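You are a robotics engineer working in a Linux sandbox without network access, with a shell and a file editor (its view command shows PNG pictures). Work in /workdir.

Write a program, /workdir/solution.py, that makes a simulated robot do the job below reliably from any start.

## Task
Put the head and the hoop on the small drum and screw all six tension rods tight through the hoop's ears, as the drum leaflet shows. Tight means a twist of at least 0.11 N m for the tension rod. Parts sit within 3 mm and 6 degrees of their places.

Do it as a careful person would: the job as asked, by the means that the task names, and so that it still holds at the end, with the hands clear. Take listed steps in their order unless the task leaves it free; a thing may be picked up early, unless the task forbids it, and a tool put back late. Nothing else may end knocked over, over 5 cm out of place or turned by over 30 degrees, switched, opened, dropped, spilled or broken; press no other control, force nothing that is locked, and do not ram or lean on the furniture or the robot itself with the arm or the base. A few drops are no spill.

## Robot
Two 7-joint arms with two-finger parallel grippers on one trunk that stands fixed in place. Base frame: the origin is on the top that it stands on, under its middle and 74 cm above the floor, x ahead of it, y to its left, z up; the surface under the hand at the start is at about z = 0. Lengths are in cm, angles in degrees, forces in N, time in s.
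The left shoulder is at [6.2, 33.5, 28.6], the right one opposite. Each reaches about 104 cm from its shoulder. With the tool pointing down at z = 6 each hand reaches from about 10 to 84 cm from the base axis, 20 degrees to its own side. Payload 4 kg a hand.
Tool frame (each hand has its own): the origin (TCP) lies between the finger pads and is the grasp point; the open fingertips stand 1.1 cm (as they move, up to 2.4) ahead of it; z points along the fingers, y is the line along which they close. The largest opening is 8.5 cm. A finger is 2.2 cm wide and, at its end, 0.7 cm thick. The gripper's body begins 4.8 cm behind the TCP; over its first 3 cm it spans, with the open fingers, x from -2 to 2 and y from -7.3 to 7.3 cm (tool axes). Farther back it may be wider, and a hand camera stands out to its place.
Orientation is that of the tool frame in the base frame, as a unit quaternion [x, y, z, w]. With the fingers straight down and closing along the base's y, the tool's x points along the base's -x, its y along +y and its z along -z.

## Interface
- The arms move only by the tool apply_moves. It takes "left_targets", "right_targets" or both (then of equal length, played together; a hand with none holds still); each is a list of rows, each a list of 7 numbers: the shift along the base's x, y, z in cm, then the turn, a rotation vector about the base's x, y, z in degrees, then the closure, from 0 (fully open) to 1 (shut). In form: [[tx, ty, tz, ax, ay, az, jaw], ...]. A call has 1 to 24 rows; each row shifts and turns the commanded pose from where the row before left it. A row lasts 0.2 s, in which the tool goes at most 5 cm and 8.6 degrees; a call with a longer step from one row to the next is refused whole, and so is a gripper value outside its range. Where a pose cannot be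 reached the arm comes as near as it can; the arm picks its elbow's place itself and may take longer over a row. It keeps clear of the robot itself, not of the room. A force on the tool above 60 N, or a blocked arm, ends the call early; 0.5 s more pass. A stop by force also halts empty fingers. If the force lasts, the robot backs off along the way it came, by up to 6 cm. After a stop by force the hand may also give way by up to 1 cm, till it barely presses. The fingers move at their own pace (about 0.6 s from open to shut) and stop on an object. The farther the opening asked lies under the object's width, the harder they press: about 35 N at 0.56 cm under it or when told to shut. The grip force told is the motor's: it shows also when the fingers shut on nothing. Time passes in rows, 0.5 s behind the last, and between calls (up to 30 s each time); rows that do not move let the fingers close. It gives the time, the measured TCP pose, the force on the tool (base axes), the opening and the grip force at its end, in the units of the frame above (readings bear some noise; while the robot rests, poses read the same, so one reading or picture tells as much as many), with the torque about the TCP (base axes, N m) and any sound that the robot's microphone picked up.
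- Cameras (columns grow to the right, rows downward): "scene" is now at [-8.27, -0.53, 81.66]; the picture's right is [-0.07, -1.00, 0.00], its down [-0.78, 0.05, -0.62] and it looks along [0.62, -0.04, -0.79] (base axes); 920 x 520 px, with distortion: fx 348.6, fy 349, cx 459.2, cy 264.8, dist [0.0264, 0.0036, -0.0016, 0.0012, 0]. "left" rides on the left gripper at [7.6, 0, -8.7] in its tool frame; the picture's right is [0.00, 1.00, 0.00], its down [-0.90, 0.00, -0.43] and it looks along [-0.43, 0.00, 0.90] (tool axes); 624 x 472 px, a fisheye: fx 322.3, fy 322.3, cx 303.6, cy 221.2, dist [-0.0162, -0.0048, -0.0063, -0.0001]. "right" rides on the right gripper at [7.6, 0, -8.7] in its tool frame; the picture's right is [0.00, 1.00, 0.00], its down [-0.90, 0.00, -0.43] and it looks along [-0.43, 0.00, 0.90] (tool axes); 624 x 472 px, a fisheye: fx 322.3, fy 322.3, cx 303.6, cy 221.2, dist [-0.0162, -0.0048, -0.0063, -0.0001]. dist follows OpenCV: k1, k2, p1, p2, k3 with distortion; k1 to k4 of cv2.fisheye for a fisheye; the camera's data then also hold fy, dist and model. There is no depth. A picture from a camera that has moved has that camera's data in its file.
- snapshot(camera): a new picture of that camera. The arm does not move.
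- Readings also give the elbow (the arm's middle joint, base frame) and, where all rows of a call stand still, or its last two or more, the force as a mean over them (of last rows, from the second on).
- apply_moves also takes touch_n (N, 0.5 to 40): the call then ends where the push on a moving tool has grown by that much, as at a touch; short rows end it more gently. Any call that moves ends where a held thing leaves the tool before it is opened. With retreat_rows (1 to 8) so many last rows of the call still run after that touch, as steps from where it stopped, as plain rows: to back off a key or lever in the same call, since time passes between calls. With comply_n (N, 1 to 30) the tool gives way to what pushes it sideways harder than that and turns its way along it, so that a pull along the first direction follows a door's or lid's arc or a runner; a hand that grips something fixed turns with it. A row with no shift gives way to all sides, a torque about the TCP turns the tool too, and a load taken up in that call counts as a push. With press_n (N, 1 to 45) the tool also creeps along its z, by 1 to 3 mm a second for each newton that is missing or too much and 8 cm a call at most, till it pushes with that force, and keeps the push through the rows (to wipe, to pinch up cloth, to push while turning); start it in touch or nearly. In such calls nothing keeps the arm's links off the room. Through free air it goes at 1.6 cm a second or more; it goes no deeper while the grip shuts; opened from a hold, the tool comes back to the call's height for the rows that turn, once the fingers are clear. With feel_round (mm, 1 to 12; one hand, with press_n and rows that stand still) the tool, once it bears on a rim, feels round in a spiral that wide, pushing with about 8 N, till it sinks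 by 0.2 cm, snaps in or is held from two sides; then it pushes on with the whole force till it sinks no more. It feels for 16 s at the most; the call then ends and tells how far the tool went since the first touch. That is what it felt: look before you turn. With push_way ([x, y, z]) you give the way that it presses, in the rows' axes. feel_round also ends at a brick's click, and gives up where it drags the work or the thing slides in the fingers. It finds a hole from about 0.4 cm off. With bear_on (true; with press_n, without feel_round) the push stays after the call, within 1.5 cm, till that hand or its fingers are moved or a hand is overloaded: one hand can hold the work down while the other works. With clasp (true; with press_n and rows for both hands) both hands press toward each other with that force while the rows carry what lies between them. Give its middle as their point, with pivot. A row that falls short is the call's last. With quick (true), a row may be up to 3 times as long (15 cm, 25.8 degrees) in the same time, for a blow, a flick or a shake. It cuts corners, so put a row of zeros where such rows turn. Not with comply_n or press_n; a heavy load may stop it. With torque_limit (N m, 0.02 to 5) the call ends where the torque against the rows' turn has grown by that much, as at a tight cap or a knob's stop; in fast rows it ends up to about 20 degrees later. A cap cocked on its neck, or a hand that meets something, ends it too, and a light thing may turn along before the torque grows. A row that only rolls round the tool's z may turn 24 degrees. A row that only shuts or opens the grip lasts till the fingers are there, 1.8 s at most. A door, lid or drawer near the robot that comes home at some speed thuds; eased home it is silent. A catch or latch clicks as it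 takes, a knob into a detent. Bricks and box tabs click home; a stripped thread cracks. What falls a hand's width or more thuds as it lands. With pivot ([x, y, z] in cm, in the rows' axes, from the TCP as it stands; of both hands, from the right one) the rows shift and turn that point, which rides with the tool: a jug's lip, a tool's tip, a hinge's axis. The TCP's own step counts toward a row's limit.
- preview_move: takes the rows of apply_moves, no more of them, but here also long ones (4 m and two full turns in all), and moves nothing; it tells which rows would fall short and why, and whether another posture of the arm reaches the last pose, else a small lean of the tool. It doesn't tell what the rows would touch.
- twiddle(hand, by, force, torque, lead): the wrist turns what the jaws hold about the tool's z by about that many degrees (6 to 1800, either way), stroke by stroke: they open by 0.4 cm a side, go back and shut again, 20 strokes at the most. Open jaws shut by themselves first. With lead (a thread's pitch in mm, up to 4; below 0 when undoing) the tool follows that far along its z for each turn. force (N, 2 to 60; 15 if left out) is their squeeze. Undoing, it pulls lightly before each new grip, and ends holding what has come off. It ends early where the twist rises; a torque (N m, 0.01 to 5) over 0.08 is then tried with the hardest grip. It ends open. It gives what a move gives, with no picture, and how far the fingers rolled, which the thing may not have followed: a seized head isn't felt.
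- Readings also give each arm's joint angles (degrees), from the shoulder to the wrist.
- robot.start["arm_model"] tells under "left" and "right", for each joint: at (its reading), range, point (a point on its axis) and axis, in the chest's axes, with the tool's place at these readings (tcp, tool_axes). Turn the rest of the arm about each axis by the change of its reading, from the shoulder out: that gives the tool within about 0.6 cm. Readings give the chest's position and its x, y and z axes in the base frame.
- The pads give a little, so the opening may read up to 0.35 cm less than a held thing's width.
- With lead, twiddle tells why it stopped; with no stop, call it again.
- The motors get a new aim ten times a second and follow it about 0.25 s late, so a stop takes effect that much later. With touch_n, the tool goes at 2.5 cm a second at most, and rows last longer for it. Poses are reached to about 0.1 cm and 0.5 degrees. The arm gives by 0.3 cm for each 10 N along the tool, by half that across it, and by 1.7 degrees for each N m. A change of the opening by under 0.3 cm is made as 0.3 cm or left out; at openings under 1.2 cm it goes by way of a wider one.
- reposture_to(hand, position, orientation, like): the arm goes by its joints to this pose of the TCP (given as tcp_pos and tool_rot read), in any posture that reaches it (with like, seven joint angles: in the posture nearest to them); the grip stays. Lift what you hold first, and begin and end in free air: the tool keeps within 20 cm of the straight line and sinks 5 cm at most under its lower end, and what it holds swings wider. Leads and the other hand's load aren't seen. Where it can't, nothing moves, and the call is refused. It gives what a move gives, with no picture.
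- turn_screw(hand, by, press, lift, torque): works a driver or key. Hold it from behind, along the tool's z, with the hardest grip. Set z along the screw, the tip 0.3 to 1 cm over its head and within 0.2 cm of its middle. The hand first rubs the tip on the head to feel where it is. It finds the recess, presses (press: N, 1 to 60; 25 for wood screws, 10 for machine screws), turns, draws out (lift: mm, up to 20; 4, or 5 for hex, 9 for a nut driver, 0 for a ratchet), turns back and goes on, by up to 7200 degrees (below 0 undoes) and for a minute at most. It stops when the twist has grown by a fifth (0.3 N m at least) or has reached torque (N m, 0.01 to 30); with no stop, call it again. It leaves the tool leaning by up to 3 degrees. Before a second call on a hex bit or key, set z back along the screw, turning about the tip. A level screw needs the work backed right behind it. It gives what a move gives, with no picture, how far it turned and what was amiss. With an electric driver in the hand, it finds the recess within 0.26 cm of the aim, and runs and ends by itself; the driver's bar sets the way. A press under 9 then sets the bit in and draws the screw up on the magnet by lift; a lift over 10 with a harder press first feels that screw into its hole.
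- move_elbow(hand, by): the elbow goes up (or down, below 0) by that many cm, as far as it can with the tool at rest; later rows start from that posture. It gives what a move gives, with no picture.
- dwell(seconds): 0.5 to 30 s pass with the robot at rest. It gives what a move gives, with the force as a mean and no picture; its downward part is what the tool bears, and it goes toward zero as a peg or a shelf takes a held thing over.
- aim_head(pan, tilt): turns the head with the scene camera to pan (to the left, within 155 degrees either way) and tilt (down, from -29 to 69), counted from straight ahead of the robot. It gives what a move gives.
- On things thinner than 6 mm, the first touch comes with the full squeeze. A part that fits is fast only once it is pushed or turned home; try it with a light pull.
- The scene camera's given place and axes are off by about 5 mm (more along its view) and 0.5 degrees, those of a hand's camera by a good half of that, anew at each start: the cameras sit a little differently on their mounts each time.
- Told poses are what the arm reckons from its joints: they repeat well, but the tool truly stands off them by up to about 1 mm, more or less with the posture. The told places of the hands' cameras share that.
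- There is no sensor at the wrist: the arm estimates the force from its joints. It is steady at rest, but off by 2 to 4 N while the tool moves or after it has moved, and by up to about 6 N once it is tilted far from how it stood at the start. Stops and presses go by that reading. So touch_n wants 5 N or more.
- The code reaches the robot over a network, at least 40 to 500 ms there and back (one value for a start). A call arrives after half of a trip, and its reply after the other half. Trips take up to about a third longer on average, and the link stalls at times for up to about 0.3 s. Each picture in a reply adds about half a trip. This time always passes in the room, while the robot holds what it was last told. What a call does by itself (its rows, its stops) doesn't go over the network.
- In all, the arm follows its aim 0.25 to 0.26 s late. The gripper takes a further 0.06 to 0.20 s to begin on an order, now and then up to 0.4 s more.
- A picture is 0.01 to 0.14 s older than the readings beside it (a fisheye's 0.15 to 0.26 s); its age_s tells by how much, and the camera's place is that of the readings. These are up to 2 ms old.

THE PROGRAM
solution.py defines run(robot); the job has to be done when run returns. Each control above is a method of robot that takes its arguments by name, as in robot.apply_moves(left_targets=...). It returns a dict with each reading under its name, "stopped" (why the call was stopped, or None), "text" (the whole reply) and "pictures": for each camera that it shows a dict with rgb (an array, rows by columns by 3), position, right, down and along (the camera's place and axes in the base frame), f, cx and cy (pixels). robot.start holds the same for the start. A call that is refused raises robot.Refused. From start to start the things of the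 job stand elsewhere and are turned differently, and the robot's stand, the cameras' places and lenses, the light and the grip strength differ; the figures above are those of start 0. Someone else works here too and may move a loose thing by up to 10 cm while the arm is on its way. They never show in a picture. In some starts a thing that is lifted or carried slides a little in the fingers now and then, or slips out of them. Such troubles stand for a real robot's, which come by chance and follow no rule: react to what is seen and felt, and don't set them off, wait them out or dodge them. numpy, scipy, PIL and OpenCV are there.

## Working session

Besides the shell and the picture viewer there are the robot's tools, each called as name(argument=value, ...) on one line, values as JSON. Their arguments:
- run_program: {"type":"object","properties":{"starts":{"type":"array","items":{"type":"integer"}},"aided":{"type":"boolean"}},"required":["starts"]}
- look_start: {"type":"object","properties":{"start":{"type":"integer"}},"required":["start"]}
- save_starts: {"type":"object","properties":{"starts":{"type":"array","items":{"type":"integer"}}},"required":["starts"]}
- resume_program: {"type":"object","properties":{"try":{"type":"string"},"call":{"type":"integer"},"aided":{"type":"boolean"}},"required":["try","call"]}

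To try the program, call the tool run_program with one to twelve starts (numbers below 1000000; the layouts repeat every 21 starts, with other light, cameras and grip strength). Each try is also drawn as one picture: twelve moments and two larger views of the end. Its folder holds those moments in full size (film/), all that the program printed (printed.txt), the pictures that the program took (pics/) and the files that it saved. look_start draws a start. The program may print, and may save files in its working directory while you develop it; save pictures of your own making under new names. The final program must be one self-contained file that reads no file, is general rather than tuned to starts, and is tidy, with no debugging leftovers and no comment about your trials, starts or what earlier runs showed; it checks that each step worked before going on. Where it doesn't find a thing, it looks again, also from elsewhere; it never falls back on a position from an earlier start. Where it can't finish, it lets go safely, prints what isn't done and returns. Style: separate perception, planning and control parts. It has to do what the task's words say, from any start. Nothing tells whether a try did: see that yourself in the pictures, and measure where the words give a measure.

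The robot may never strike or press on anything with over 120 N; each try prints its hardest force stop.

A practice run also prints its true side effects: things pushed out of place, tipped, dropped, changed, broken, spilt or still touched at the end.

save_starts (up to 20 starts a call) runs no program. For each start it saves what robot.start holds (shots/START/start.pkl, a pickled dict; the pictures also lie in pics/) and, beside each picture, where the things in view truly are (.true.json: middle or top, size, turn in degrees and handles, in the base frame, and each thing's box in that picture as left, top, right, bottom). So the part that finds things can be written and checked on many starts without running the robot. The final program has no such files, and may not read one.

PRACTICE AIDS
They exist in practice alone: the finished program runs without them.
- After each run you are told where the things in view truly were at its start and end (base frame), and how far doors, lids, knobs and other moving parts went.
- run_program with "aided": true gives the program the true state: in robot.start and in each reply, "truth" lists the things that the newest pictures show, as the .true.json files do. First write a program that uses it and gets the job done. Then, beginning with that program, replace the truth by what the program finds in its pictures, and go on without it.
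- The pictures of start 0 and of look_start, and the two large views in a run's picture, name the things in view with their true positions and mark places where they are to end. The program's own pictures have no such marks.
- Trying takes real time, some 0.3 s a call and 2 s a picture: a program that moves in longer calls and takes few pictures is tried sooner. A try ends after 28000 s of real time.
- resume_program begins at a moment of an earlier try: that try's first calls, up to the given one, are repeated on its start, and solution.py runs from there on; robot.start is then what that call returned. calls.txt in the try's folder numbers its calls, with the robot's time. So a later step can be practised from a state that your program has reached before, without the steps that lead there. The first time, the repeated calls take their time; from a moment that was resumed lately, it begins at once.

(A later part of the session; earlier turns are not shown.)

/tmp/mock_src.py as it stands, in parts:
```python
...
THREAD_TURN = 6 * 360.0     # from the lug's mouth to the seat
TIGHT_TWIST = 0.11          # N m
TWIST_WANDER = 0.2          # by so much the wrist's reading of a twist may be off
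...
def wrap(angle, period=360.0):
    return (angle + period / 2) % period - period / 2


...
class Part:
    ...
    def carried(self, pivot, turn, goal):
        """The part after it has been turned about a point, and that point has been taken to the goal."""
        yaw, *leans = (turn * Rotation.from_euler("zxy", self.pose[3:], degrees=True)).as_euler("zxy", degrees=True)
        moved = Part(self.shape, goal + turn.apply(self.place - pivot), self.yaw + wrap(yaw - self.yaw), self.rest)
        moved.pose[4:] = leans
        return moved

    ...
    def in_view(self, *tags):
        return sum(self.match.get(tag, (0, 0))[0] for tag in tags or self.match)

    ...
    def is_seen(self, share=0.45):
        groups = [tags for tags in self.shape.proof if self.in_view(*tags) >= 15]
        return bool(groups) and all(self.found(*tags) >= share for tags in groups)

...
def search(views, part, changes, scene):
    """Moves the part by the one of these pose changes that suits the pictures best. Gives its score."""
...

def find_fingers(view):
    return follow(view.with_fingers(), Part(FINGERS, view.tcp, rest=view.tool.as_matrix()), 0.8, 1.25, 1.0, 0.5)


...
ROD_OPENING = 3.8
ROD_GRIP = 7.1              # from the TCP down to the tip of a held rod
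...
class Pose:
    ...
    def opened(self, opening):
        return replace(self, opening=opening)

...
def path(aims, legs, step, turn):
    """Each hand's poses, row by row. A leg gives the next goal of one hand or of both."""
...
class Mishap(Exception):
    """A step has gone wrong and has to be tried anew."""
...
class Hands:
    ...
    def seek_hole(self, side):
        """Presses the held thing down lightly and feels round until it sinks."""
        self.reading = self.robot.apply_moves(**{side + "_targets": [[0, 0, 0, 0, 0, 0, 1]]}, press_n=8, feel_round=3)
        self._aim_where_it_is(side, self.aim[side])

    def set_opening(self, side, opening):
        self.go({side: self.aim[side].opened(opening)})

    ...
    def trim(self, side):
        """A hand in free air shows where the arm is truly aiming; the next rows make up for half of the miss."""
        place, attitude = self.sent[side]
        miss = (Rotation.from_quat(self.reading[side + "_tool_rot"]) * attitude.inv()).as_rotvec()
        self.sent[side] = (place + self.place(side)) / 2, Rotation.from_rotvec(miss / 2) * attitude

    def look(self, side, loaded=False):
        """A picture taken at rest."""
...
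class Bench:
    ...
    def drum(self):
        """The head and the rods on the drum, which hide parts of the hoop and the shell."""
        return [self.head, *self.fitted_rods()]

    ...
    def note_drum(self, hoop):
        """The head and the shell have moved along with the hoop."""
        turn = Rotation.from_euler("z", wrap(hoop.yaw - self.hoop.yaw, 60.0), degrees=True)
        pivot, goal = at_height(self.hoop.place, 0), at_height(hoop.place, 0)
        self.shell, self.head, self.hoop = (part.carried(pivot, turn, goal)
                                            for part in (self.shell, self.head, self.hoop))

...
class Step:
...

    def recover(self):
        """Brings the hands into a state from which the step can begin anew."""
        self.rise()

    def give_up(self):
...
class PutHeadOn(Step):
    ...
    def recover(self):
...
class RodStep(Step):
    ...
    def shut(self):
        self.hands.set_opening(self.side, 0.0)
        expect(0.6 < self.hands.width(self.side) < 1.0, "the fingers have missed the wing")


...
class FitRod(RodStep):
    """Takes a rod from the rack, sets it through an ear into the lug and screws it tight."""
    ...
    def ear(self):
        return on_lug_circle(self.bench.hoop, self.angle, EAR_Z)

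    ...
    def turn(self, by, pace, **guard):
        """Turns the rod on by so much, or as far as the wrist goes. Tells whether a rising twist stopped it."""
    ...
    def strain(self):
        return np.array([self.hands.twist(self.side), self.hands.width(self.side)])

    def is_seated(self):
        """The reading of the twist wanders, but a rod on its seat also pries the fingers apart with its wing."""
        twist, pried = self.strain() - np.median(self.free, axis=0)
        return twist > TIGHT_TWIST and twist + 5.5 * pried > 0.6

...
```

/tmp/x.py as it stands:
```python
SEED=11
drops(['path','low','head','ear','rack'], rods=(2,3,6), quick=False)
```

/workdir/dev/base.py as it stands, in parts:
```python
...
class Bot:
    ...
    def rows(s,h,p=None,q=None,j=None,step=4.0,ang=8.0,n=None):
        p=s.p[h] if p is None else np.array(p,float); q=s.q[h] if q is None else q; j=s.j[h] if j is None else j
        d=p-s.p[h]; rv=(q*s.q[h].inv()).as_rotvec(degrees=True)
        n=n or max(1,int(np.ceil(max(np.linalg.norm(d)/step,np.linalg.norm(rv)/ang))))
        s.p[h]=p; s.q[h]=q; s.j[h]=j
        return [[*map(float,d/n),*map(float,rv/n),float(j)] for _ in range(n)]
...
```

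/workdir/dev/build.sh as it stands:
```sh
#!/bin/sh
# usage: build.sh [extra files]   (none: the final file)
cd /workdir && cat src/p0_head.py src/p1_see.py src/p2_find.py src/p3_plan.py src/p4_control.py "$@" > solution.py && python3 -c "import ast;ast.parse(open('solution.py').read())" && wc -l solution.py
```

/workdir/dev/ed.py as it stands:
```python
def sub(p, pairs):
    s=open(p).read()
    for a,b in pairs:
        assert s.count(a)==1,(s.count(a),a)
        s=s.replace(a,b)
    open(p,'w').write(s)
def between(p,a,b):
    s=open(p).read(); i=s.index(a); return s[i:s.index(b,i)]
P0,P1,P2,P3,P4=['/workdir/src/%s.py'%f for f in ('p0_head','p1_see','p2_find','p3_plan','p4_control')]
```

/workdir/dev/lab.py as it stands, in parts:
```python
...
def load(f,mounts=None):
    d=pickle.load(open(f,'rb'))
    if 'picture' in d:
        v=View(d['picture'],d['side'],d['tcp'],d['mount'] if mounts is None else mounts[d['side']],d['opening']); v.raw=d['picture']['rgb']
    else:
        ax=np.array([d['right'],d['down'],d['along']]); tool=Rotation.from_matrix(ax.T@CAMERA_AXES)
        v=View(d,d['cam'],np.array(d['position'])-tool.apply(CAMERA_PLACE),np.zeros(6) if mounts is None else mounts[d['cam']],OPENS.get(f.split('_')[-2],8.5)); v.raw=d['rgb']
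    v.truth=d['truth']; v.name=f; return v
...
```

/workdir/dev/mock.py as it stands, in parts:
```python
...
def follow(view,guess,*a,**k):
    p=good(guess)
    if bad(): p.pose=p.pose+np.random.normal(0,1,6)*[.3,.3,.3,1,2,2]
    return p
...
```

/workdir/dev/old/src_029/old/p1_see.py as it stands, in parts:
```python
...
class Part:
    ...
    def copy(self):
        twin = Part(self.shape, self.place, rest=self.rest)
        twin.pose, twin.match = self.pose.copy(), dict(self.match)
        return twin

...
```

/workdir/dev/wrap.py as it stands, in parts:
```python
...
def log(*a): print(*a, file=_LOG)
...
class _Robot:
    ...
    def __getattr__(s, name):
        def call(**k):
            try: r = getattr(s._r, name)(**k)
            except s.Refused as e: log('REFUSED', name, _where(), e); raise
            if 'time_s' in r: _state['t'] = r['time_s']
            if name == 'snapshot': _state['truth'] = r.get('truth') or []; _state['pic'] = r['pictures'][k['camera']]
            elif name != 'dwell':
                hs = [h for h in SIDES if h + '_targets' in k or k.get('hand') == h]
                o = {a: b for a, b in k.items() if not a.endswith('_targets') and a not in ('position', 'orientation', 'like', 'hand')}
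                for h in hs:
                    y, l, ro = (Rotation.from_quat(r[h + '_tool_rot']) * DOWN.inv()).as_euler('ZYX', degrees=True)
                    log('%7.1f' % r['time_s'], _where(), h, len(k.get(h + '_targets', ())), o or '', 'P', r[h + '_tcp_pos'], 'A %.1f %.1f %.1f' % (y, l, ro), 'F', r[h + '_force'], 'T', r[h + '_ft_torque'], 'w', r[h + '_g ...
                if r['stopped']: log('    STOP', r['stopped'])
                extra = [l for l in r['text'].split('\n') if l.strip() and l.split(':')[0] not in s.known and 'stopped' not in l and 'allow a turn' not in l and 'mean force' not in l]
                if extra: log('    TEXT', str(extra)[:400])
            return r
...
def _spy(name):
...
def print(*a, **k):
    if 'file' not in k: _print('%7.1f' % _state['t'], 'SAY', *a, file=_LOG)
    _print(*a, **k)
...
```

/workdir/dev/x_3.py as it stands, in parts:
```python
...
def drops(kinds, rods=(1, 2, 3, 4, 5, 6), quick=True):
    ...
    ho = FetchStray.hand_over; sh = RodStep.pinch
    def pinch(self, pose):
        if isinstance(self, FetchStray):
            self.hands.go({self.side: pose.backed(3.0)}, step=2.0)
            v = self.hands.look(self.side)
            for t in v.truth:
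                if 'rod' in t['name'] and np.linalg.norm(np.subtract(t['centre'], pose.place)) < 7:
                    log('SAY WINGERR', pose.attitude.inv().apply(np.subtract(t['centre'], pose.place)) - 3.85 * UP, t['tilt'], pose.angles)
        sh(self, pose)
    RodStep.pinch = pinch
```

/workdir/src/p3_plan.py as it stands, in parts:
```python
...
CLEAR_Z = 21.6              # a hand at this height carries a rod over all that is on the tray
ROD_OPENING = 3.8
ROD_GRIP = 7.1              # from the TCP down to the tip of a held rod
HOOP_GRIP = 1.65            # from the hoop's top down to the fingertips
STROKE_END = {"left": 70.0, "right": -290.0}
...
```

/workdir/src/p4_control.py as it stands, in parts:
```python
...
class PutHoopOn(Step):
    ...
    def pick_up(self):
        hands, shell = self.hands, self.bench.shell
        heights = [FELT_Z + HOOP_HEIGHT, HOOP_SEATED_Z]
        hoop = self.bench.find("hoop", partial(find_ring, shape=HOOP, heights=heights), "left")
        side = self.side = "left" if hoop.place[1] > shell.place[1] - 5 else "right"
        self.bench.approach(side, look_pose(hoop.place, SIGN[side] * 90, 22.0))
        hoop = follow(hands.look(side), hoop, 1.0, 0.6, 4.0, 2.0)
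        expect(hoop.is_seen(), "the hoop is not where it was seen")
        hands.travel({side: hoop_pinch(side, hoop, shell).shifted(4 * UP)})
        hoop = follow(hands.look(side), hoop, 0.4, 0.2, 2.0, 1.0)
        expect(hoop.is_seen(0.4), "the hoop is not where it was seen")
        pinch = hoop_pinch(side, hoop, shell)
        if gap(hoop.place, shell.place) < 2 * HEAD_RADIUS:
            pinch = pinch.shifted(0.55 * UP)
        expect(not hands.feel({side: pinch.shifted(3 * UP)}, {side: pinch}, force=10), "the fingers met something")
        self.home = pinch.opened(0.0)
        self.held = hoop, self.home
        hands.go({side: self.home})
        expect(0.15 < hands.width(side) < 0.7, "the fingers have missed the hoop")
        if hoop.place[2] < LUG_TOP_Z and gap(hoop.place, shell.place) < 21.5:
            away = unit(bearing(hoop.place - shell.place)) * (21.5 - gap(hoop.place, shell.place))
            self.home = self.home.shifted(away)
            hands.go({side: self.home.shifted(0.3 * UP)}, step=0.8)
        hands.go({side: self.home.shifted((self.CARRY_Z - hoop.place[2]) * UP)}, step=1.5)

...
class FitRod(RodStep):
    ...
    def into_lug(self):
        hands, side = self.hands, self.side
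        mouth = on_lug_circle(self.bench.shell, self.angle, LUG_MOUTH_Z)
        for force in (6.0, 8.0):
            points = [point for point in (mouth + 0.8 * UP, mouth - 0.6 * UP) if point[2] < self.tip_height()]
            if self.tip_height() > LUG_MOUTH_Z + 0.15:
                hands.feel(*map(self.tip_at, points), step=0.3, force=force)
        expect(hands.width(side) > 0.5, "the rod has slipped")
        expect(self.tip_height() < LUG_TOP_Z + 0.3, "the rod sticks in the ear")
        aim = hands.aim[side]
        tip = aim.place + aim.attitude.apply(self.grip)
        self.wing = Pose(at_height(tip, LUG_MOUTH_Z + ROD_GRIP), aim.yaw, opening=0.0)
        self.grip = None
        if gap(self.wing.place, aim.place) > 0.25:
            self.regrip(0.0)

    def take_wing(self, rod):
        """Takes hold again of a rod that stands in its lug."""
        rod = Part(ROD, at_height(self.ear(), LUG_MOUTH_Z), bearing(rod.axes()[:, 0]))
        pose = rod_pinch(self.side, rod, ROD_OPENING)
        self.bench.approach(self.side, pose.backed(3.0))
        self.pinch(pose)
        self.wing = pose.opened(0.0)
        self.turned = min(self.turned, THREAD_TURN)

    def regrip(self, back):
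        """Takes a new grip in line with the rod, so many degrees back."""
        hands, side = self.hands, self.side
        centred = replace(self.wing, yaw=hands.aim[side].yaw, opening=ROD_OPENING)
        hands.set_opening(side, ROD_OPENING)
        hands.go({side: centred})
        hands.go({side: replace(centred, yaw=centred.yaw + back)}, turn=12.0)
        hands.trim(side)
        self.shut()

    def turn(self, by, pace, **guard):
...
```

```bash
cd /workdir && cat > dev/tw5.py <<'E'
import pickle,numpy as np
np.set_printoptions(precision=2,suppress=True,linewidth=200)
rods=pickle.load(open('/tmp/rods.pkl','rb'))
free=[];rows=[]
for f,n,c,cur in rods:
    fast=[e for e in cur if e['kind']=='.turn' and '0.35' in e['opt']]
    if len(fast)<8: continue
    r=fast[-1]['P'][:2]-c; r/=np.linalg.norm(r); t=np.array([r[1],-r[0]])
    med=lambda k: np.median([k(e) for e in fast])
    T0,w0,F0=med(lambda e:e['T']),med(lambda e:e['w']),med(lambda e:e['F'][:2]@t)
    feat=lambda e:(e['T']-T0,e['w']-w0,e['F'][:2]@t-F0)
    i=max(k for k,e in enumerate(cur) if e is fast[-1])
    tail=[e for e in cur[i+1:] if e['kind'] in('.turn','.let_go')]
    rows.append((f.split('/')[1],n,[(e['kind'][1],)+feat(e) for e in tail]))
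    free+= [feat(e) for e in fast]+[feat(e) for e in tail[:1]]
free=np.array(free); print(len(free),free.std(0),free.max(0),np.corrcoef(free.T))
for k in range(5):
    a=np.array([r[2][k][1:] for r in rows if len(r[2])>k and r[2][k][0]=='t']); print(k,len(a),a.mean(0),a.std(0))
last=np.array([[x for x in r[2] if x[0]=='t'][-1][1:] for r in rows]); print('last',last.mean(0),last.std(0),last.min(0))
print('steps',np.bincount([sum(x[0]=='t' for x in r[2]) for r in rows]))
for r in rows:
    if sum(x[0]=='t' for x in r[2])>5 or sum(x[0]=='l' for x in r[2])>1: print(r[0],r[1],' '.join('%s%.2f/%.2f/%.0f'%x for x in r[2][:12]))
E
python3 dev/tw5.py
```

```text
1270 [0.09 0.   1.22] [0.35 0.   4.52] [[1.    nan 0.06]
 [ nan  nan  nan]
 [0.06  nan 1.  ]]
0 91 [0.18 0.   0.46] [0.08 0.   1.32]
1 91 [0.17 0.   0.58] [0.08 0.   1.36]
2 91 [0.29 0.01 0.71] [0.13 0.01 1.51]
3 86 [0.41 0.02 1.66] [0.15 0.02 1.63]
4 53 [0.44 0.03 2.84] [0.13 0.02 2.02]
last [0.52 0.04 2.72] [0.09 0.01 2.13] [ 0.23  0.   -1.94]
steps [ 0  0  0  5 33 31 12  4  0  1  2  0  0  0  2  0  0  1]
019_start23 2 t0.11/0.00/1 t0.08/0.00/0 t0.10/0.00/-0 t0.34/0.00/2 t0.37/0.00/4 t0.46/0.03/7 l-0.19/2.94/-0
019_start23 3 t0.14/0.00/1 t0.18/0.00/-0 t0.24/0.00/0 t0.34/0.00/2 t0.48/0.00/2 t0.57/0.03/4 l0.17/2.94/-2
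019_start23 4 t0.08/0.00/1 t0.11/0.00/1 t0.14/0.00/1 t0.33/0.00/2 t0.43/0.00/4 t0.42/0.03/6 t0.61/0.03/6 l-0.06/2.94/1
019_start29 3 t0.12/0.00/1 t0.14/0.00/1 t0.21/0.00/-1 t0.24/0.00/-0 t0.37/0.00/4 t0.53/0.04/5 l-0.07/3.03/-0
019_start33 3 t0.20/0.00/1 t0.19/0.00/0 t0.18/0.00/-0 t0.28/0.03/0 t0.33/0.03/2 t0.40/0.03/4 t0.46/0.06/5 l-0.07/3.02/-0
019_start34 1 t0.17/0.00/0 t0.21/0.00/3 t0.24/0.00/3 t0.46/0.00/4 t0.59/0.00/5 t0.53/0.06/5 l0.07/2.97/-1
019_start34 2 t0.18/0.00/-1 t-0.11/0.00/0 t0.11/0.00/2 t0.21/0.00/0 t0.28/0.00/3 t0.49/0.06/6 l-0.09/2.97/-0
019_start34 3 t0.26/0.00/0 t0.23/0.00/1 t0.23/0.00/2 t0.53/0.00/4 t0.47/0.00/5 t0.68/0.06/7 l-0.01/2.97/-0
019_start35 2 t0.22/0.00/3 t0.19/0.00/3 t0.13/0.00/3 t0.33/0.00/3 t0.37/0.04/5 t0.50/0.04/7 l0.02/2.99/-0
019_start36 5 t0.22/0.00/-0 t0.17/0.00/-1 t0.26/0.00/-1 t0.30/0.00/-0 t0.56/0.00/0 t0.66/0.02/1 l-0.04/2.99/1
019_start38 2 t0.18/0.00/-2 t0.22/0.00/-1 t0.13/0.00/-1 t0.25/0.00/-0 t0.26/0.00/1 t0.30/0.00/-0 t0.22/0.00/-1 t0.30/0.00/-1 t0.41/0.00/1 t0.51/0.04/3 l0.04/2.96/-0
019_start38 3 t0.29/0.00/1 t0.27/0.00/1 t0.12/0.00/0 t0.30/0.00/1 t0.39/0.00/3 t0.42/0.04/4 l-0.12/3.00/-1
019_start38 4 t0.07/0.00/-3 t0.07/0.00/-4 t0.10/0.00/-4 t0.13/0.00/-5 t0.16/0.00/-4 t0.13/0.00/-1 t0.12/0.00/-2 t0.14/0.00/-3 t0.10/0.00/-1 t0.18/0.00/1 t0.15/0.00/1 t0.13/0.00/1
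019_start4 1 t0.12/0.00/3 t0.11/0.00/3 t0.11/0.00/3 t0.18/0.00/3 t0.36/0.04/4 t0.40/0.04/6 l-0.04/2.96/-1
020_start0 2 t-0.10/0.00/1 t-0.01/0.00/1 t0.09/0.00/0 t0.01/0.00/-0 t0.12/0.00/0 t0.16/0.00/1 t0.14/0.00/0 t0.12/0.00/0 t0.07/0.00/-0 t0.18/0.00/0 t0.11/0.00/2 t0.27/0.00/2
020_start0 3 t0.26/0.00/0 t0.13/0.00/0 t0.10/0.00/1 t0.15/0.00/1 t0.13/0.00/0 t0.09/0.00/0 t0.11/0.00/0 t0.02/0.00/1 t0.26/0.00/2 t0.48/0.05/4 l-0.03/3.00/0
020_start0 5 t0.20/0.00/2 t0.20/0.00/3 t0.13/0.00/2 t0.16/0.00/2 t0.12/0.00/2 t0.34/0.00/3 t0.47/0.05/4 l0.09/3.00/-1
020_start2 1 t0.16/0.00/1 t0.16/0.00/1 t0.30/0.00/2 t0.30/0.03/2 t0.42/0.03/3 t0.55/0.03/6 l-0.01/3.00/-0
028_start12 4 t-0.02/0.00/-1 t0.21/0.00/-1 t0.17/0.00/-1 t0.13/0.00/-2 t0.21/0.00/-2 t0.27/0.00/-2 t0.23/0.00/-2 t0.35/0.00/-2 t0.56/0.05/-2 l0.02/3.02/-2
028_start12 5 t0.15/0.00/1 t0.16/0.00/1 t0.20/0.00/1 t0.26/0.00/1 t0.34/0.00/3 t0.33/0.05/5 t0.49/0.05/6 l-0.08/3.02/-0
031_start37 1 t0.15/0.00/-1 t0.13/0.00/-1 t0.30/0.00/-1 t0.37/0.00/1 t0.50/0.00/4 t0.50/0.00/5 t0.42/0.00/5 t0.51/0.00/6 t0.38/0.00/4 t0.33/0.00/5 t0.37/0.00/5 t0.31/0.00/4
031_start37 6 t0.10/0.00/-2 t0.16/0.00/-2 t0.36/0.00/-1 t0.37/0.00/3 t0.54/0.00/5 t0.59/0.04/5 l0.00/2.97/-0
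numpy/lib/_function_base_impl.py:3065: RuntimeWarning: invalid value encountered in divide
  c /= stddev[:, None]
numpy/lib/_function_base_impl.py:3066: RuntimeWarning: invalid value encountered in divide
  c /= stddev[None, :]
```

```bash
cd /workdir && cat > /tmp/e.py <<'E'
import sys; sys.path.insert(0,'dev')
from ed import *
sub(P2,[('''def find_fingers(view):
''','''def find_dragged_hoop(view, guess, pivot, scene):
    """The hoop of a drum that may have been dragged clockwise round one of its rods."""
    poses = [guess.carried(pivot, Rotation.from_euler("z", -angle, degrees=True), pivot).pose
             for angle in np.arange(-2, 20, 0.25)]
    dragged = copy.copy(guess)
    search([view], dragged, np.array(poses) - guess.pose, scene)
    return follow(view, dragged, 0.4, turn=2.5, scene=scene)


def find_fingers(view):
''')])
old=between(P4,'    def is_seated(self):','    def recover(self):\n        hands, side = self.hands, self.side\n        if self.grip is not None:\n            in_ear')
new='''    def drum_yaw(self):
        """How the drum is turned, as the hand on the rod sees it; not a number if it can't tell."""
        view = self.hands.look(self.side, loaded=True)
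        hoop = find_dragged_hoop(view, self.bench.hoop, self.ear(), self.bench.drum())
        if not (hoop.is_seen() and hoop.in_view("ear", "eye") >= 15):
            return np.nan
        self.bench.note_drum(hoop)
        return self.bench.hoop.yaw

    def pries_fingers(self):
        """The reading of the twist wanders, but a rod on its seat also pries the fingers apart with its wing."""
        twist, pried = self.strain() - np.median(self.free, axis=0)
        return twist > TIGHT_TWIST and twist + 5.5 * pried > 0.6

    def drags_drum(self, yaw_before):
        """In a firm grip, a rod on its seat takes the whole drum along instead."""
        twist, _ = self.strain() - np.median(self.free, axis=0)
        return twist > TIGHT_TWIST + TWIST_WANDER / 2 and yaw_before - self.drum_yaw() > 1.2

    def let_go(self):
        """Opens the fingers. Gives the twist of which that has relieved the wrist."""
        loaded = self.hands.twist(self.side)
        self.hands.set_opening(self.side, ROD_OPENING)
        return loaded - self.hands.twist(self.side)

    def tighten(self):
        """Turns slowly and then by single degrees. Lets go of a rod that is tight and gives its twist, else None."""
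        short = THREAD_TURN - self.turned
        signs = (self.pries_fingers, TWIST_WANDER), (partial(self.drags_drum, self.drum_yaw()), 0.0)
        if 1 < short <= 14:
            self.turn(short - 0.5, 1.5, torque_limit=0.4)
        elif short < -10:
            self.turn(10.0, 2.0, torque_limit=0.25)
        for step in range(8 if short > -10 else 3):
            if step:
                self.turn(1.0, 1.0)
            for is_seated, doubt in signs:
                if is_seated():
                    twist = self.let_go()
                    if twist > TIGHT_TWIST + doubt:
                        return twist
                    self.shut()
        return None

    def screw_in(self):
        """Fast strokes up to where the seat is due, then slow ones. Gives the twist that the rod has borne."""
        self.free.append(self.strain())
        while self.turned < 2 * THREAD_TURN:
            short = THREAD_TURN - self.turned
            if short > 14 and not self.turn(short - 12, 12.0, torque_limit=0.35):
                self.free.append(self.strain())
                continue
            twist = self.tighten()
            if twist:
                return twist
        self.hands.seek_hole(self.side)
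        raise Mishap("the rod does not come tight")

'''
sub(P4,[(old,new)])
E
python3 /tmp/e.py; grep -n "def find_\|^def " dev/mock.py | head -30
cat > dev/x_4.py <<'E'


def drag_trial(blind=True, early=()):
    dy = FitRod.drum_yaw
    def drum_yaw(self):
        y = dy(self); log('SAY YAW', self.number, '%.1f' % (self.turned - THREAD_TURN - getattr(self, 'fake', 0)), '%.2f' % y, 'hand %.0f' % self.hands.aim[self.side].yaw); return y
    FitRod.drum_yaw = drum_yaw
    if blind: FitRod.pries_fingers = lambda self: False
    si = FitRod.screw_in
    def screw_in(self):
        if not hasattr(self, 'fake'):
            self.fake = dict(early).get(self.number, 0); self.turned += self.fake
        t = si(self); log('SAY END', self.number, '%.1f' % (self.turned - THREAD_TURN - self.fake)); return t
    FitRod.screw_in = screw_in
_spy('find_dragged_hoop')
E
echo "drag_trial(True, {3:100, 4:170})" > /tmp/x.py; dev/build.sh dev/wrap.py dev/x_4.py /tmp/x.py
```

```text
6:def bad(k=1): return random.random()<P*k
7:def good(p):
9:def follow(view,guess,*a,**k):
13:def find_ring(view,shape,heights): return None if bad(5) else good(Part(shape,{id(SHELL):(50,-1.5,9.5),id(HEAD):(47,-27,5.2),id(HOOP):(47,random.choice([24,18]),3.1) if len(heights)>1 else (50,-1.5,11.1)}[id(shape)],30))
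14:def find_drum(view): return find_ring(view,HOOP,[1])
15:def find_held_hoop(view,g): return follow(view,g)
16:def brass_spots(view,least=0): return [view.project(np.array([50,-1.5,12.2])+9.3*unit(a)) for a in range(30,390,60)] if not bad(10) else []
17:def find_racked_rods(view,drum): return [] if bad(5) else [good(Part(ROD,(63.8,SIGN[view.side]*20,1.4)))]
18:def loose_brass(views,drum): return [np.array([random.uniform(38,66),random.uniform(-30,30),2.5]) for _ in range(random.choice([0,0,1,2]))]
19:def find_stray_rod(views,target,known):
21:def find_offered_rod(views,g,p): return good(g)
23:def calibrate(s,f): return s[0][1],1.0
24:def grain_of(rgb,clear): return None
1964 solution.py
```

run_program(starts=[37,4], aided=true)

```text
start 37: the program ran to its end; ended at 2099 s after 1391 calls; force stops 0; side effects: none; picture: runs/032_start37/film.png
truly, at the start (base frame, cm): drum head middle [47.0, -27.0, 4.5], turned 90.0 degrees; drum hoop middle [47.0, 24.0, 2.1], turned 90.0 degrees; tension rod middle [63.8, -16.5, 4.7], turned -180.0 degrees; tension rod middle [63.8, -23.0, 4.7], turned -180.0 degrees; tension rod middle [63.8, -29.5, 4.7], turned -180.0 degrees; tension rod middle [63.8, 13.5, 4.7], turned -180.0 degrees; tension rod middle [63.8, 20.0, 4.7], turned -180.0 degrees; tension rod middle [63.8, 26.5, 4.7], turned -180.0 degrees; small drum shell middle [50.0, -1.5, 5.3], turned 90.0 degrees; drum leaflet middle [20.3, 6.4, 13.3], turned 89.0 degrees; reel deck zero button middle [59.2, -67.5, 15.4], slid to -0.0 (shut 0.0, open 0.2); small drum tray middle [52.0, -1.5, 2.5], turned 90.0 degrees; reel deck stop button middle [63.4, -67.5, 15.4], slid to -0.0 (shut 0.0, open 0.2); reel deck play button middle [67.6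, -67.5, 15.4], slid to -0.0 (shut 0.0, open 0.2); reel deck wind button middle [71.8, -67.5, 15.4], slid to -0.0 (shut 0.0, open 0.2); reel deck rewind button middle [76.0, -67.5, 15.4], slid to -0.0 (shut 0.0, open 0.2)
truly, at the end (base frame, cm): drum head middle [47.6, 28.8, 9.0], turned -31.0 degrees; drum hoop middle [47.7, 28.9, 10.1], turned -33.0 degrees; tension rod middle [39.8, 33.9, 9.6], turned -33.0 degrees; tension rod middle [39.3, 24.6, 9.6], turned -32.0 degrees; tension rod middle [63.6, -29.6, 4.7], turned 180.0 degrees; tension rod middle [55.4, 23.8, 9.6], turned 147.0 degrees; tension rod middle [47.2, 19.5, 9.6], turned 147.0 degrees; tension rod middle [55.8, 29.7, 2.0], turned 82.0 degrees; small drum tray middle [52.0, -1.6, 2.5], turned 90.0 degrees; small drum shell middle [47.6, 28.8, 5.3], turned -33.0 degrees; drum leaflet middle [20.3, 6.4, 13.3], turned 89.0 degrees
truly, parts that move: reel deck zero button slides from 0 (shut) to 2 (open) mm: -0 at the start, -0 to -0 on the way, -0 at the end; reel deck stop button slides from 0 (shut) to 2 (open) mm: -0 at the start, -0 to -0 on the way, -0 at the end; reel deck play button slides from 0 (shut) to 2 (open) mm: -0 at the start, -0 to -0 on the way, -0 at the end; reel deck wind button slides from 0 (shut) to 2 (open) mm: -0 at the start, -0 to -0 on the way, -0 at the end; reel deck rewind button slides from 0 (shut) to 2 (open) mm: -0 at the start, -0 to -0 on the way, -0 at the end
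Rod 1 is tight: it has borne 0.48 N m.
Rod 2 is tight: it has borne 0.31 N m.
Rod 3 is tight: it has borne 0.50 N m.
Trouble while screwing in rod 4: the fingers have missed the wing
Rod 4 is tight: it has borne 0.70 N m.
Trouble while screwing in rod 5: the rod does not go through the ear
Trouble while screwing in rod 5: the rod does not go through the ear
Trouble while screwing in rod 5: the rod does not go through the ear
Trouble while screwing in rod 5: the fingers have missed the wing
Trouble while screwing in rod 5: the fingers have missed the wing
Trouble while screwing in rod 5: the fingers have missed the wing
Trouble while screwing in rod 5: row 1 steps farther than a row can; nothing moved
Trouble while screwing in rod 5: stopped in row 5 (left hand): the held thing left the tool; the commanded pose is now the measured one
Trouble while screwing in rod 6: the drum is not where it was seen
Trouble while screwing in rod 6: a hand fell short of its aim
Trouble while screwing in rod 6: a hand fell short of its aim
Trouble while screwing in rod 6: a hand fell short of its aim
Trouble while screwing in rod 6: a hand fell short of its aim
Trouble while screwing in rod 6: a hand fell short of its aim
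Trouble while screwing in rod 6: a hand fell short of its aim
Trouble while screwing in rod 6: a hand fell short of its aim
Trouble while checking the finished drum: the drum is not where it was seen
Trouble while checking the finished drum: a hand fell short of its aim
Trouble while checking the finished drum: a hand fell short of its aim
Trouble while checking the finished drum: a hand fell short of its aim
Trouble while checking the finished drum: a hand fell short of its aim
Trouble while checking the finished drum: a hand fell short of its aim
Trouble while checking the finished drum: a hand fell short of its aim
Trouble while checking the finished drum: a hand fell short of its aim
Not done: screwing in rod 5; screwing in rod 6; checking the finished drum

start 4: the program ran to its end; ended at 1910 s after 1390 calls; force stops 0; side effects: none; picture: runs/032_start4/film.png
truly, at the start (base frame, cm): drum head middle [42.0, -32.0, 4.5], turned 90.0 degrees; drum hoop middle [42.0, 19.0, 2.1], turned 90.0 degrees; tension rod middle [58.8, -21.5, 4.7], turned -180.0 degrees; tension rod middle [58.8, -28.0, 4.7], turned -180.0 degrees; tension rod middle [58.8, -34.5, 4.7], turned -180.0 degrees; tension rod middle [58.8, 8.5, 4.7], turned -180.0 degrees; tension rod middle [58.8, 15.0, 4.7], turned -180.0 degrees; tension rod middle [58.8, 21.5, 4.7], turned -180.0 degrees; drum leaflet middle [18.4, -3.0, 13.3], turned 92.0 degrees; small drum shell middle [45.0, -6.5, 5.3], turned 90.0 degrees; small drum tray middle [47.0, -6.5, 2.5], turned 90.0 degrees
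truly, at the end (base frame, cm): drum head middle [45.4, -5.7, 9.0], turned -47.0 degrees; drum hoop middle [45.4, -5.6, 10.1], turned -48.0 degrees; tension rod middle [39.2, 1.2, 9.6], turned -48.0 degrees; tension rod middle [36.3, -7.7, 9.6], turned -47.0 degrees; tension rod middle [56.0, -37.1, 3.3], turned 135.0 degrees; tension rod middle [51.6, -12.7, 9.6], turned 131.0 degrees; tension rod middle [42.5, -14.6, 9.6], turned 132.0 degrees; tension rod middle [48.3, 3.1, 9.6], turned -109.0 degrees; small drum shell middle [45.4, -5.8, 5.3], turned -48.0 degrees; small drum tray middle [47.0, -6.5, 2.5], turned 90.0 degrees; drum leaflet middle [18.4, -3.0, 13.3], turned 92.0 degrees
truly, parts that move: reel deck zero button slides from 0 (shut) to 2 (open) mm: -0 at the start, -0 to -0 on the way, -0 at the end; reel deck stop button slides from 0 (shut) to 2 (open) mm: -0 at the start, -0 to -0 on the way, -0 at the end; reel deck play button slides from 0 (shut) to 2 (open) mm: -0 at the start, -0 to -0 on the way, -0 at the end; reel deck wind button slides from 0 (shut) to 2 (open) mm: -0 at the start, -0 to -0 on the way, -0 at the end; reel deck rewind button slides from 0 (shut) to 2 (open) mm: -0 at the start, -0 to -0 on the way, -0 at the end
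Trouble while putting the hoop on: stopped in row 5 (left hand): the held thing left the tool; the commanded pose is now the measured one
Rod 1 is tight: it has borne 0.64 N m.
Rod 2 is tight: it has borne 0.49 N m.
Rod 3 is tight: it has borne 0.61 N m.
Trouble while screwing in rod 4: the fingers have missed the wing
Trouble while screwing in rod 4: stopped in row 1 (right hand): the held thing left the tool; the commanded pose is now the measured one
Rod 4 is tight: it has borne 0.70 N m.
Rod 5 is tight: it has borne 0.70 N m.
Trouble while screwing in rod 6: the rod has slipped
Trouble while screwing in rod 6: the rod does not go through the ear
Trouble while screwing in rod 6: the rod does not go through the ear
Trouble while screwing in rod 6: stopped in row 7 (right hand): the held thing left the tool; the commanded pose is now the measured one
Trouble while screwing in rod 6: stopped in row 5 (right hand): the held thing left the tool; the commanded pose is now the measured one
Trouble while screwing in rod 6: the fingers have missed the wing
Trouble while screwing in rod 6: stopped in row 5 (right hand): the held thing left the tool; the commanded pose is now the measured one
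Trouble while screwing in rod 6: the fingers have missed the wing
Trouble while checking the finished drum: not every rod is to be seen in its lug
Trouble while checking the finished drum: not every rod is to be seen in its lug
Trouble while checking the finished drum: not every rod is to be seen in its lug
Trouble while checking the finished drum: not every rod is to be seen in its lug
Trouble while checking the finished drum: not every rod is to be seen in its lug
Trouble while checking the finished drum: not every rod is to be seen in its lug
Trouble while checking the finished drum: not every rod is to be seen in its lug
Trouble while checking the finished drum: not every rod is to be seen in its lug
Not done: screwing in rod 6; checking the finished drum
```

```bash
cd /workdir && cp dev/old/final_029.py solution.py; for s in 37 4; do L=runs/032_start$s/log.txt; echo "== $s"; grep -E "SAY (YAW [1-4]|END)" $L | awk '{ if ($2=="END") printf "END %s\n", $4; else printf "%s:%s(h%s) ", $4,$5,$7}' | cut -c1-900; done
```

```text
== 37
-12.0:-31.43(h102) 2.5:-31.84(h87) 3.5:nan(h86) 4.5:nan(h85) 5.5:nan(h84) 6.5:nan(h83) 6.5:-35.06(h83) 6.5:nan(h83) 7.5:nan(h82) 8.5:-36.10(h81) 9.5:-38.07(h80) END 9.5
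-12.0:-37.85(h-267) 2.5:-39.40(h-281) END 2.5
-112.0:-39.26(h192) -93.5:-39.36(h174) -86.5:-39.43(h167) -74.5:-39.35(h155) -62.5:-39.27(h143) -50.5:-39.04(h131) -38.5:-38.99(h119) -26.5:-38.98(h107) -14.5:-38.87(h95) -14.5:-38.86(h95) -2.5:nan(h83) 4.1:-41.77(h76) 4.1:-41.92(h76) 10.1:-47.95(h70) END 10.1
-599.5:-47.49(h-227) -182.0:-46.90(h-285) -169.8:nan(h-117) -162.8:-47.39(h-124) -155.8:-47.35(h-131) -149.4:-47.40(h-137) -137.4:-47.42(h-149) -125.4:-47.38(h-161) -113.4:-47.33(h-173) -101.4:-47.30(h-185) -89.4:nan(h-197) -77.4:-47.43(h-209) -66.4:-47.04(h-220) -65.4:-47.10(h-221) -65.4:-47.11(h-221) -53.4:nan(h-233) -41.4:-47.18(h-245) -29.4:nan(h-257) -17.4:-47.06(h-269) -7.4:-46.95(h-279) -6.4:-47.08(h-280) -5.4:-47.01(h-281) -5.4:-47.02(h-281) 1.4:-47.61(h-288) 2.4:-47.62(h-289) 2.4:-47.64(h-289) 4.3:nan(h-111) 5.3:nan(h-112) 5.3:nan(h-112) 7.8:nan(h-115) 7.8:nan(h-115) 8.9:nan(h-116) 9.9:-54.90(h-117) 9.9:nan(h-117) 19.9:nan(h-127) 20.9:nan(h-128) 21.9:nan(h-129) 21.9:nan(h-129) 31.9:nan(h-139) 32.9:nan(h-140) 33.9:nan(h-141) 33.9:nan(h-141) 43.9:nan(h-151) 44.9:nan(h-152) 45.9:nan(h-153) 45.9:nan(h-153) 55.9:nan(h-163) 56.9:nan(h-164) 57.9:nan(h-165) 57.9:nan(h-165) 67.9:nan(h-17
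== 4
-12.0:28.96(h102) 0.5:29.01(h89) 1.5:28.88(h88) 2.5:28.68(h87) 3.5:27.88(h86) 4.5:27.90(h85) 5.5:27.85(h84) 6.5:26.64(h83) END 6.5
-12.0:26.37(h-261) 2.5:25.61(h-276) 3.5:25.40(h-277) 4.5:24.97(h-278) END 4.5
-112.0:25.10(h196) -93.5:25.12(h178) -86.5:25.15(h171) -74.5:24.67(h159) -62.5:24.87(h147) -50.5:24.90(h135) -38.5:25.08(h123) -26.5:25.13(h111) -14.5:24.93(h99) -2.5:24.55(h87) 2.7:23.50(h82) 3.7:23.48(h81) 3.7:23.52(h81) 13.7:20.99(h71) END 13.7
-182.0:21.33(h-277) -163.5:nan(h-116) -156.5:20.85(h-123) -144.5:20.64(h-135) -132.5:20.68(h-147) -120.5:20.65(h-159) -108.5:20.89(h-171) -96.5:20.84(h-183) -84.5:nan(h-195) -72.5:nan(h-207) -60.5:20.84(h-219) -48.5:20.03(h-231) -36.5:nan(h-243) -24.5:21.11(h-255) -12.5:21.18(h-267) -0.5:21.08(h-279) -0.5:21.09(h-279) 1.6:21.10(h-281) 2.6:20.99(h-282) 2.6:20.98(h-282) 11.0:19.88(h-290) -170.0:nan(h-100) -169.0:nan(h-101) -168.0:nan(h-102) -167.0:nan(h-103) -166.0:nan(h-104) -165.0:nan(h-105) -164.0:nan(h-106) -163.0:nan(h-107) -163.0:nan(h-107) -163.0:nan(h-107) -162.0:nan(h-108) -161.0:nan(h-109) -160.0:nan(h-110) -159.0:nan(h-111) -158.0:nan(h-112) -157.0:18.36(h-113) -156.0:17.91(h-114) -156.0:17.87(h-114) -146.0:nan(h-124) -145.0:nan(h-125) -144.0:nan(h-126) -144.0:nan(h-126) -134.0:nan(h-136) -133.0:nan(h-137) -132.0:nan(h-138) -132.0:nan(h-138) -122.0:nan(h-148) -121.0:nan(h-149) -
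END 23.5
```

```bash
cd /workdir && L=runs/032_start37/log.txt; grep -E "find_dragged_hoop" $L | head -12 | cut -c30-190; echo; grep -E "find_dragged_hoop" $L | sed -n '30,33p;55,62p' | cut -c30-190; echo; grep -n -B8 -A3 "rod 4: the fingers have missed" $L | grep -v OFF | sed -e 's/FitRod.screw_in.//' -e 's/ J7.*//' | cut -c1-170 | head -12
```

```text
s 29 hoop [ 50.05  -1.29  11.1  -31.43   0.     0.  ] ear 14/22 eye 5/10 top 79/148 ERR [ 0.05  0.11 -0.05] yaw -0.4 tilt 0
s 30 hoop [ 50.09  -1.37  11.1  -31.84   0.     0.  ] ear 10/19 eye 6/12 top 79/149 ERR [-0.01  0.03 -0.05] yaw 0.2 tilt 0
s 31 hoop [ 50.    -1.41  11.1  -31.68   0.     0.  ] ear 9/18 eye 8/12 top 64/147 ERR [ 0.    0.09 -0.05] yaw 0.3 tilt 1
s 32 hoop [ 49.92  -1.44  11.1  -32.33   0.     0.  ] ear 10/18 eye 7/12 top 63/148 ERR [ 0.02  0.06 -0.05] yaw 0.7 tilt 1
s 33 hoop [ 49.8   -1.47  11.1  -33.88   0.     0.  ] ear 6/18 eye 7/12 top 64/149 ERR [ 0.1   0.13 -0.05] yaw 0.1 tilt 0
s 34 hoop [ 49.64  -1.45  11.1  -35.04   0.     0.  ] ear 6/18 eye 7/12 top 68/149 ERR [ 0.04  0.05 -0.05] yaw -0.0 tilt 0
s 35 hoop [ 49.63  -1.45  11.1  -35.06   0.     0.  ] ear 8/18 eye 6/12 top 72/148 ERR [ 0.03  0.05 -0.05] yaw -0.1 tilt 0
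s 36 hoop [ 49.62  -1.45  11.1  -34.22   0.     0.  ] ear 10/18 eye 3/12 top 69/148 ERR [ 0.02  0.05 -0.05] yaw 0.8 tilt 0
s 37 hoop [ 49.36  -1.45  11.1  -35.47   0.     0.  ] ear 9/17 eye 6/12 top 63/148 ERR [ 0.06  0.15 -0.05] yaw 0.5 tilt 0
s 38 hoop [ 49.26  -1.48  11.1  -36.1    0.     0.  ] ear 12/18 eye 4/12 top 73/148 ERR [ 0.06  0.12 -0.05] yaw 0.9 tilt 0
s 39 hoop [ 49.06  -1.49  11.1  -38.07   0.     0.  ] ear 9/18 eye 8/12 top 84/147 ERR [ 0.06  0.11 -0.05] yaw -0.1 tilt 0
s 44 hoop [ 48.76  -1.73  11.1  -37.85   0.     0.  ] ear 19/19 eye 18/18 flange 10/18 top 12/18 ERR [-0.14 -0.13 -0.05] yaw 0.1 tilt 0

s 70 hoop [ 48.3   -0.83  11.1  -47.38   0.     0.  ] ear 11/13 flange 24/24 top 129/153 ERR [ 0.   -0.03 -0.05] yaw -0.4 tilt 0
s 71 hoop [ 48.29  -0.83  11.1  -47.39   0.     0.  ] ear 17/20 flange 26/30 top 125/146 ERR [-0.01 -0.03 -0.05] yaw -0.4 tilt 0
s 72 hoop [ 48.29  -0.83  11.1  -47.35   0.     0.  ] ear 15/17 flange 30/31 top 119/142 ERR [-0.01 -0.03 -0.05] yaw -0.4 tilt 0
s 73 hoop [ 48.29  -0.83  11.1  -47.4    0.     0.  ] ear 16/18 flange 27/30 top 112/135 ERR [-0.01 -0.03 -0.05] yaw -0.4 tilt 0
s 95 hoop [ 48.42  -0.6   11.1  -50.61   0.     0.  ] ear 7/10 eye 1/2 flange 19/19 top 102/121 ERR [-0.08  0.   -0.05] yaw 0.4 tilt 0
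s 96 hoop [ 48.41  -0.59  11.1  -50.77   0.     0.  ] ear 6/10 eye 1/2 flange 18/19 top 101/120 ERR [-0.09  0.01 -0.05] yaw 0.2 tilt 0
s 97 hoop [ 48.58  -0.33  11.1  -47.93   0.     0.  ] ear 3/12 eye 0/2 flange 16/18 top 113/124 ERR [-0.02 -0.03 -0.05] yaw 5.1 tilt 0
s 98 hoop [ 48.58  -0.34  11.1  -48.4    0.     0.  ] ear 1/11 eye 1/1 flange 16/18 top 112/124 ERR [-0.02 -0.04 -0.05] yaw 4.6 tilt 0
s 99 hoop [ 48.7   -0.24  11.1  -50.08   0.     0.  ] ear 3/13 eye 3/6 flange 17/18 top 96/122 ERR [-0.1  -0.14 -0.05] yaw 4.9 tilt 0
s 100 hoop [ 48.7   -0.24  11.1  -54.9    0.     0.  ] ear 6/10 eye 7/17 flange 12/16 top 96/123 ERR [-0.1  -0.14 -0.05] yaw 0.1 tilt 0
s 101 hoop [ 48.7   -0.22  11.1  -55.09   0.     0.  ] ear 9/11 flange 13/20 top 99/127 ERR [-0.1  -0.12 -0.05] yaw -0.1 tilt 0
s 102 hoop [ 49.81   0.81  11.1  -60.83   0.     0.  ] ear 1/14 eye 2/19 flange 13/18 top 102/115 ERR [-0.09 -0.09 -0.05] yaw 4.2 tilt 0

1625- 1367.8 screw_in.tighten.turn.regrip right 1  P [53.82, -6.75, 14.03] A 69.2 0.3 0.1 F [1.8, -0.1, 0.2] T [0.06, 0.38, 0.04] w 3.84
1627- 1368.8 screw_in.tighten.turn.regrip right 1  P [54.43, -7.8, 14.07] A 68.2 0.2 0.1 F [1.4, -2.3, 0.2] T [0.35, 0.34, 0.06] w 3.84
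1629- 1372.6 screw_in.tighten.turn.regrip right 15  P [54.54, -7.54, 14.21] A -111.3 0.6 -0.0 F [0.3, 3.4, 1.1] T [0.23, -0.15, -0.01] w 3.84
1631- 1374.1 screw_in.tighten.turn.regrip.shut right 1  P [54.42, -7.89, 13.91] A -111.1 0.0 0.0 F [-0.3, -1.4, -0.9] T [0.24, -0.08, 0.08] w 0.0
1633: 1374.1 SAY Trouble while screwing in rod 4: the fingers have missed the wing
1634- 1375.9 recover right 1  P [54.62, -7.81, 14.0] A -111.2 0.2 0.1 F [3.6, -0.1, 0.7] T [0.37, 0.0, -0.03] w 3.79
1636- 1377.5 recover.rise right 4  P [54.41, -7.91, 21.56] A -111.1 0.0 0.2 F [0.6, -0.5, 0.8] T [0.02, 0.07, 0.04] w 3.79
```

```bash
cd /workdir && mkdir -p dev/old/src_032 && cp src/p*.py dev/old/src_032/ && cp dev/old/src_029/p*.py src/ && cat > /tmp/e.py <<'E'
import sys; sys.path.insert(0,'dev')
from ed import *
sub(P3,[('''ROD_OPENING = 3.8
''','''ROD_OPENING = 3.8
LIGHT_GRIP = 0.55           # an opening just under a wing's thickness, for screwing
''')])
sub(P4,[('''    def pinch(self, pose):
''','''    def pinch(self, pose, opening=0.0):
'''),('''"the fingers met something")
        self.shut()

    def shut(self):
        self.hands.set_opening(self.side, 0.0)
''','''"the fingers met something")
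        self.shut(opening)

    def shut(self, opening):
        self.hands.set_opening(self.side, opening)
'''),('''        self.pinch(pose)
        self.wing = pose.opened(0.0)
''','''        self.pinch(pose, LIGHT_GRIP)
        self.wing = pose
'''),('''LUG_MOUTH_Z + ROD_GRIP), aim.yaw, opening=0.0)''','''LUG_MOUTH_Z + ROD_GRIP), aim.yaw)'''),
('''        hands.trim(side)
        self.shut()
''','''        hands.trim(side)
        self.shut(LIGHT_GRIP)
'''),('''                        return twist
                    self.shut()
''','''                        return twist
                    self.shut(LIGHT_GRIP)
''')])
sub('dev/wrap.py',[("'w', r[h + '_gripper_width'], 'J7'","'w', r[h + '_gripper_width'], 'G', r[h + '_gripper_force'], 'J7'")])
sub('dev/x_3.py',[("def pinch(self, pose):","def pinch(self, pose, *a):"),("sh(self, pose)","sh(self, pose, *a)")])
E
python3 /tmp/e.py; dev/build.sh dev/wrap.py
```

```text
1916 solution.py
```

run_program(starts=[37,55], aided=true)

```text
start 37: the program ran to its end; ended at 1290 s after 602 calls; force stops 0; side effects: none; picture: runs/033_start37/film.png
truly, at the start (base frame, cm): drum head middle [47.0, -27.0, 4.5], turned 90.0 degrees; drum hoop middle [47.0, 24.0, 2.1], turned 90.0 degrees; tension rod middle [63.8, -16.5, 4.7], turned -180.0 degrees; tension rod middle [63.8, -23.0, 4.7], turned -180.0 degrees; tension rod middle [63.8, -29.5, 4.7], turned -180.0 degrees; tension rod middle [63.8, 13.5, 4.7], turned -180.0 degrees; tension rod middle [63.8, 20.0, 4.7], turned -180.0 degrees; tension rod middle [63.8, 26.5, 4.7], turned -180.0 degrees; small drum shell middle [50.0, -1.5, 5.3], turned 90.0 degrees; drum leaflet middle [20.3, 6.4, 13.3], turned 89.0 degrees; reel deck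 zero button middle [59.2, -67.5, 15.4], slid to -0.0 (shut 0.0, open 0.2); small drum tray middle [52.0, -1.5, 2.5], turned 90.0 degrees; reel deck stop button middle [63.4, -67.5, 15.4], slid to -0.0 (shut 0.0, open 0.2); reel deck play button middle [67.6, -67.5, 15.4], slid to -0.0 (shut 0.0, open 0.2); reel deck wind button middle [71.8, -67.5, 15.4], slid to -0.0 (shut 0.0, open 0.2); reel deck rewind button middle [76.0, -67.5, 15.4], slid to -0.0 (shut 0.0, open 0.2)
truly, at the end (base frame, cm): drum head middle [50.0, -1.4, 9.0], turned 83.0 degrees; drum hoop middle [50.0, -1.4, 10.1], turned 84.0 degrees; tension rod middle [48.9, -10.6, 9.6], turned 84.0 degrees; tension rod middle [57.5, -6.9, 9.6], turned 84.0 degrees; tension rod middle [41.5, -5.1, 9.6], turned 84.0 degrees; tension rod middle [51.0, 7.9, 9.6], turned -96.0 degrees; tension rod middle [58.5, 2.3, 9.6], turned -97.0 degrees; tension rod middle [42.5, 4.2, 9.6], turned -97.0 degrees; small drum shell middle [50.0, -1.4, 5.3], turned 84.0 degrees; small drum tray middle [52.0, -1.5, 2.5], turned 90.0 degrees; drum leaflet middle [20.3, 6.4, 13.3], turned 89.0 degrees; reel deck zero button middle [59.2, -67.5, 15.4], slid to -0.0 (shut 0.0, open 0.2)
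truly, parts that move: reel deck zero button slides from 0 (shut) to 2 (open) mm: -0 at the start, -0 to -0 on the way, -0 at the end; reel deck stop button slides from 0 (shut) to 2 (open) mm: -0 at the start, -0 to -0 on the way, -0 at the end; reel deck play button slides from 0 (shut) to 2 (open) mm: -0 at the start, -0 to -0 on the way, -0 at the end; reel deck wind button slides from 0 (shut) to 2 (open) mm: -0 at the start, -0 to -0 on the way, -0 at the end; reel deck rewind button slides from 0 (shut) to 2 (open) mm: -0 at the start, -0 to -0 on the way, -0 at the end
Rod 1 is tight: it has borne 0.47 N m.
Rod 2 is tight: it has borne 0.32 N m.
Rod 3 is tight: it has borne 0.45 N m.
Rod 4 is tight: it has borne 0.66 N m.
Rod 5 is tight: it has borne 0.45 N m.
Rod 6 is tight: it has borne 0.63 N m.
The drum is assembled.

start 55: the program ran to its end; ended at 1231 s after 619 calls; force stops 0; side effects: none; picture: runs/033_start55/film.png
truly, at the start (base frame, cm): drum head middle [47.0, -27.0, 4.5], turned 90.0 degrees; drum hoop middle [47.0, 24.0, 2.1], turned 90.0 degrees; tension rod middle [63.8, -16.5, 4.7], turned -180.0 degrees; tension rod middle [63.8, -23.0, 4.7], turned -180.0 degrees; tension rod middle [63.8, -29.5, 4.7], turned -180.0 degrees; tension rod middle [63.8, 13.5, 4.7], turned -180.0 degrees; tension rod middle [63.8, 20.0, 4.7], turned -180.0 degrees; tension rod middle [63.8, 26.5, 4.7], turned -180.0 degrees; small drum shell middle [50.0, -1.5, 5.3], turned 90.0 degrees; small drum tray middle [52.0, -1.5, 2.5], turned 90.0 degrees; drum leaflet middle [20.7, -3.2, 13.3], turned 85.0 degrees
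truly, at the end (base frame, cm): drum head middle [50.1, -1.4, 9.0], turned 88.0 degrees; drum hoop middle [50.0, -1.4, 10.1], turned 88.0 degrees; tension rod middle [49.7, -10.7, 9.6], turned 88.0 degrees; tension rod middle [58.0, -6.3, 9.6], turned 88.0 degrees; tension rod middle [41.9, -5.8, 9.6], turned 88.0 degrees; tension rod middle [50.4, 7.9, 9.6], turned -92.0 degrees; tension rod middle [58.3, 3.0, 9.6], turned -92.0 degrees; tension rod middle [42.2, 3.5, 9.6], turned -91.0 degrees; small drum shell middle [50.1, -1.4, 5.3], turned 88.0 degrees; small drum tray middle [52.0, -1.5, 2.5], turned 90.0 degrees; drum leaflet middle [20.7, -3.2, 13.3], turned 85.0 degrees; reel deck zero button middle [59.2, -67.5, 15.4], slid to -0.0 (shut 0.0, open 0.2)
truly, parts that move: reel deck zero button slides from 0 (shut) to 2 (open) mm: -0 at the start, -0 to -0 on the way, -0 at the end; reel deck stop button slides from 0 (shut) to 2 (open) mm: -0 at the start, -0 to -0 on the way, -0 at the end; reel deck play button slides from 0 (shut) to 2 (open) mm: -0 at the start, -0 to -0 on the way, -0 at the end; reel deck wind button slides from 0 (shut) to 2 (open) mm: -0 at the start, -0 to -0 on the way, -0 at the end; reel deck rewind button slides from 0 (shut) to 2 (open) mm: -0 at the start, -0 to -0 on the way, -0 at the end
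Rod 1 is tight: it has borne 0.54 N m.
Rod 2 is tight: it has borne 0.41 N m.
Rod 3 is tight: it has borne 0.41 N m.
Rod 4 is tight: it has borne 0.39 N m.
Rod 5 is tight: it has borne 0.42 N m.
Rod 6 is tight: it has borne 0.48 N m.
The drum is assembled.
```

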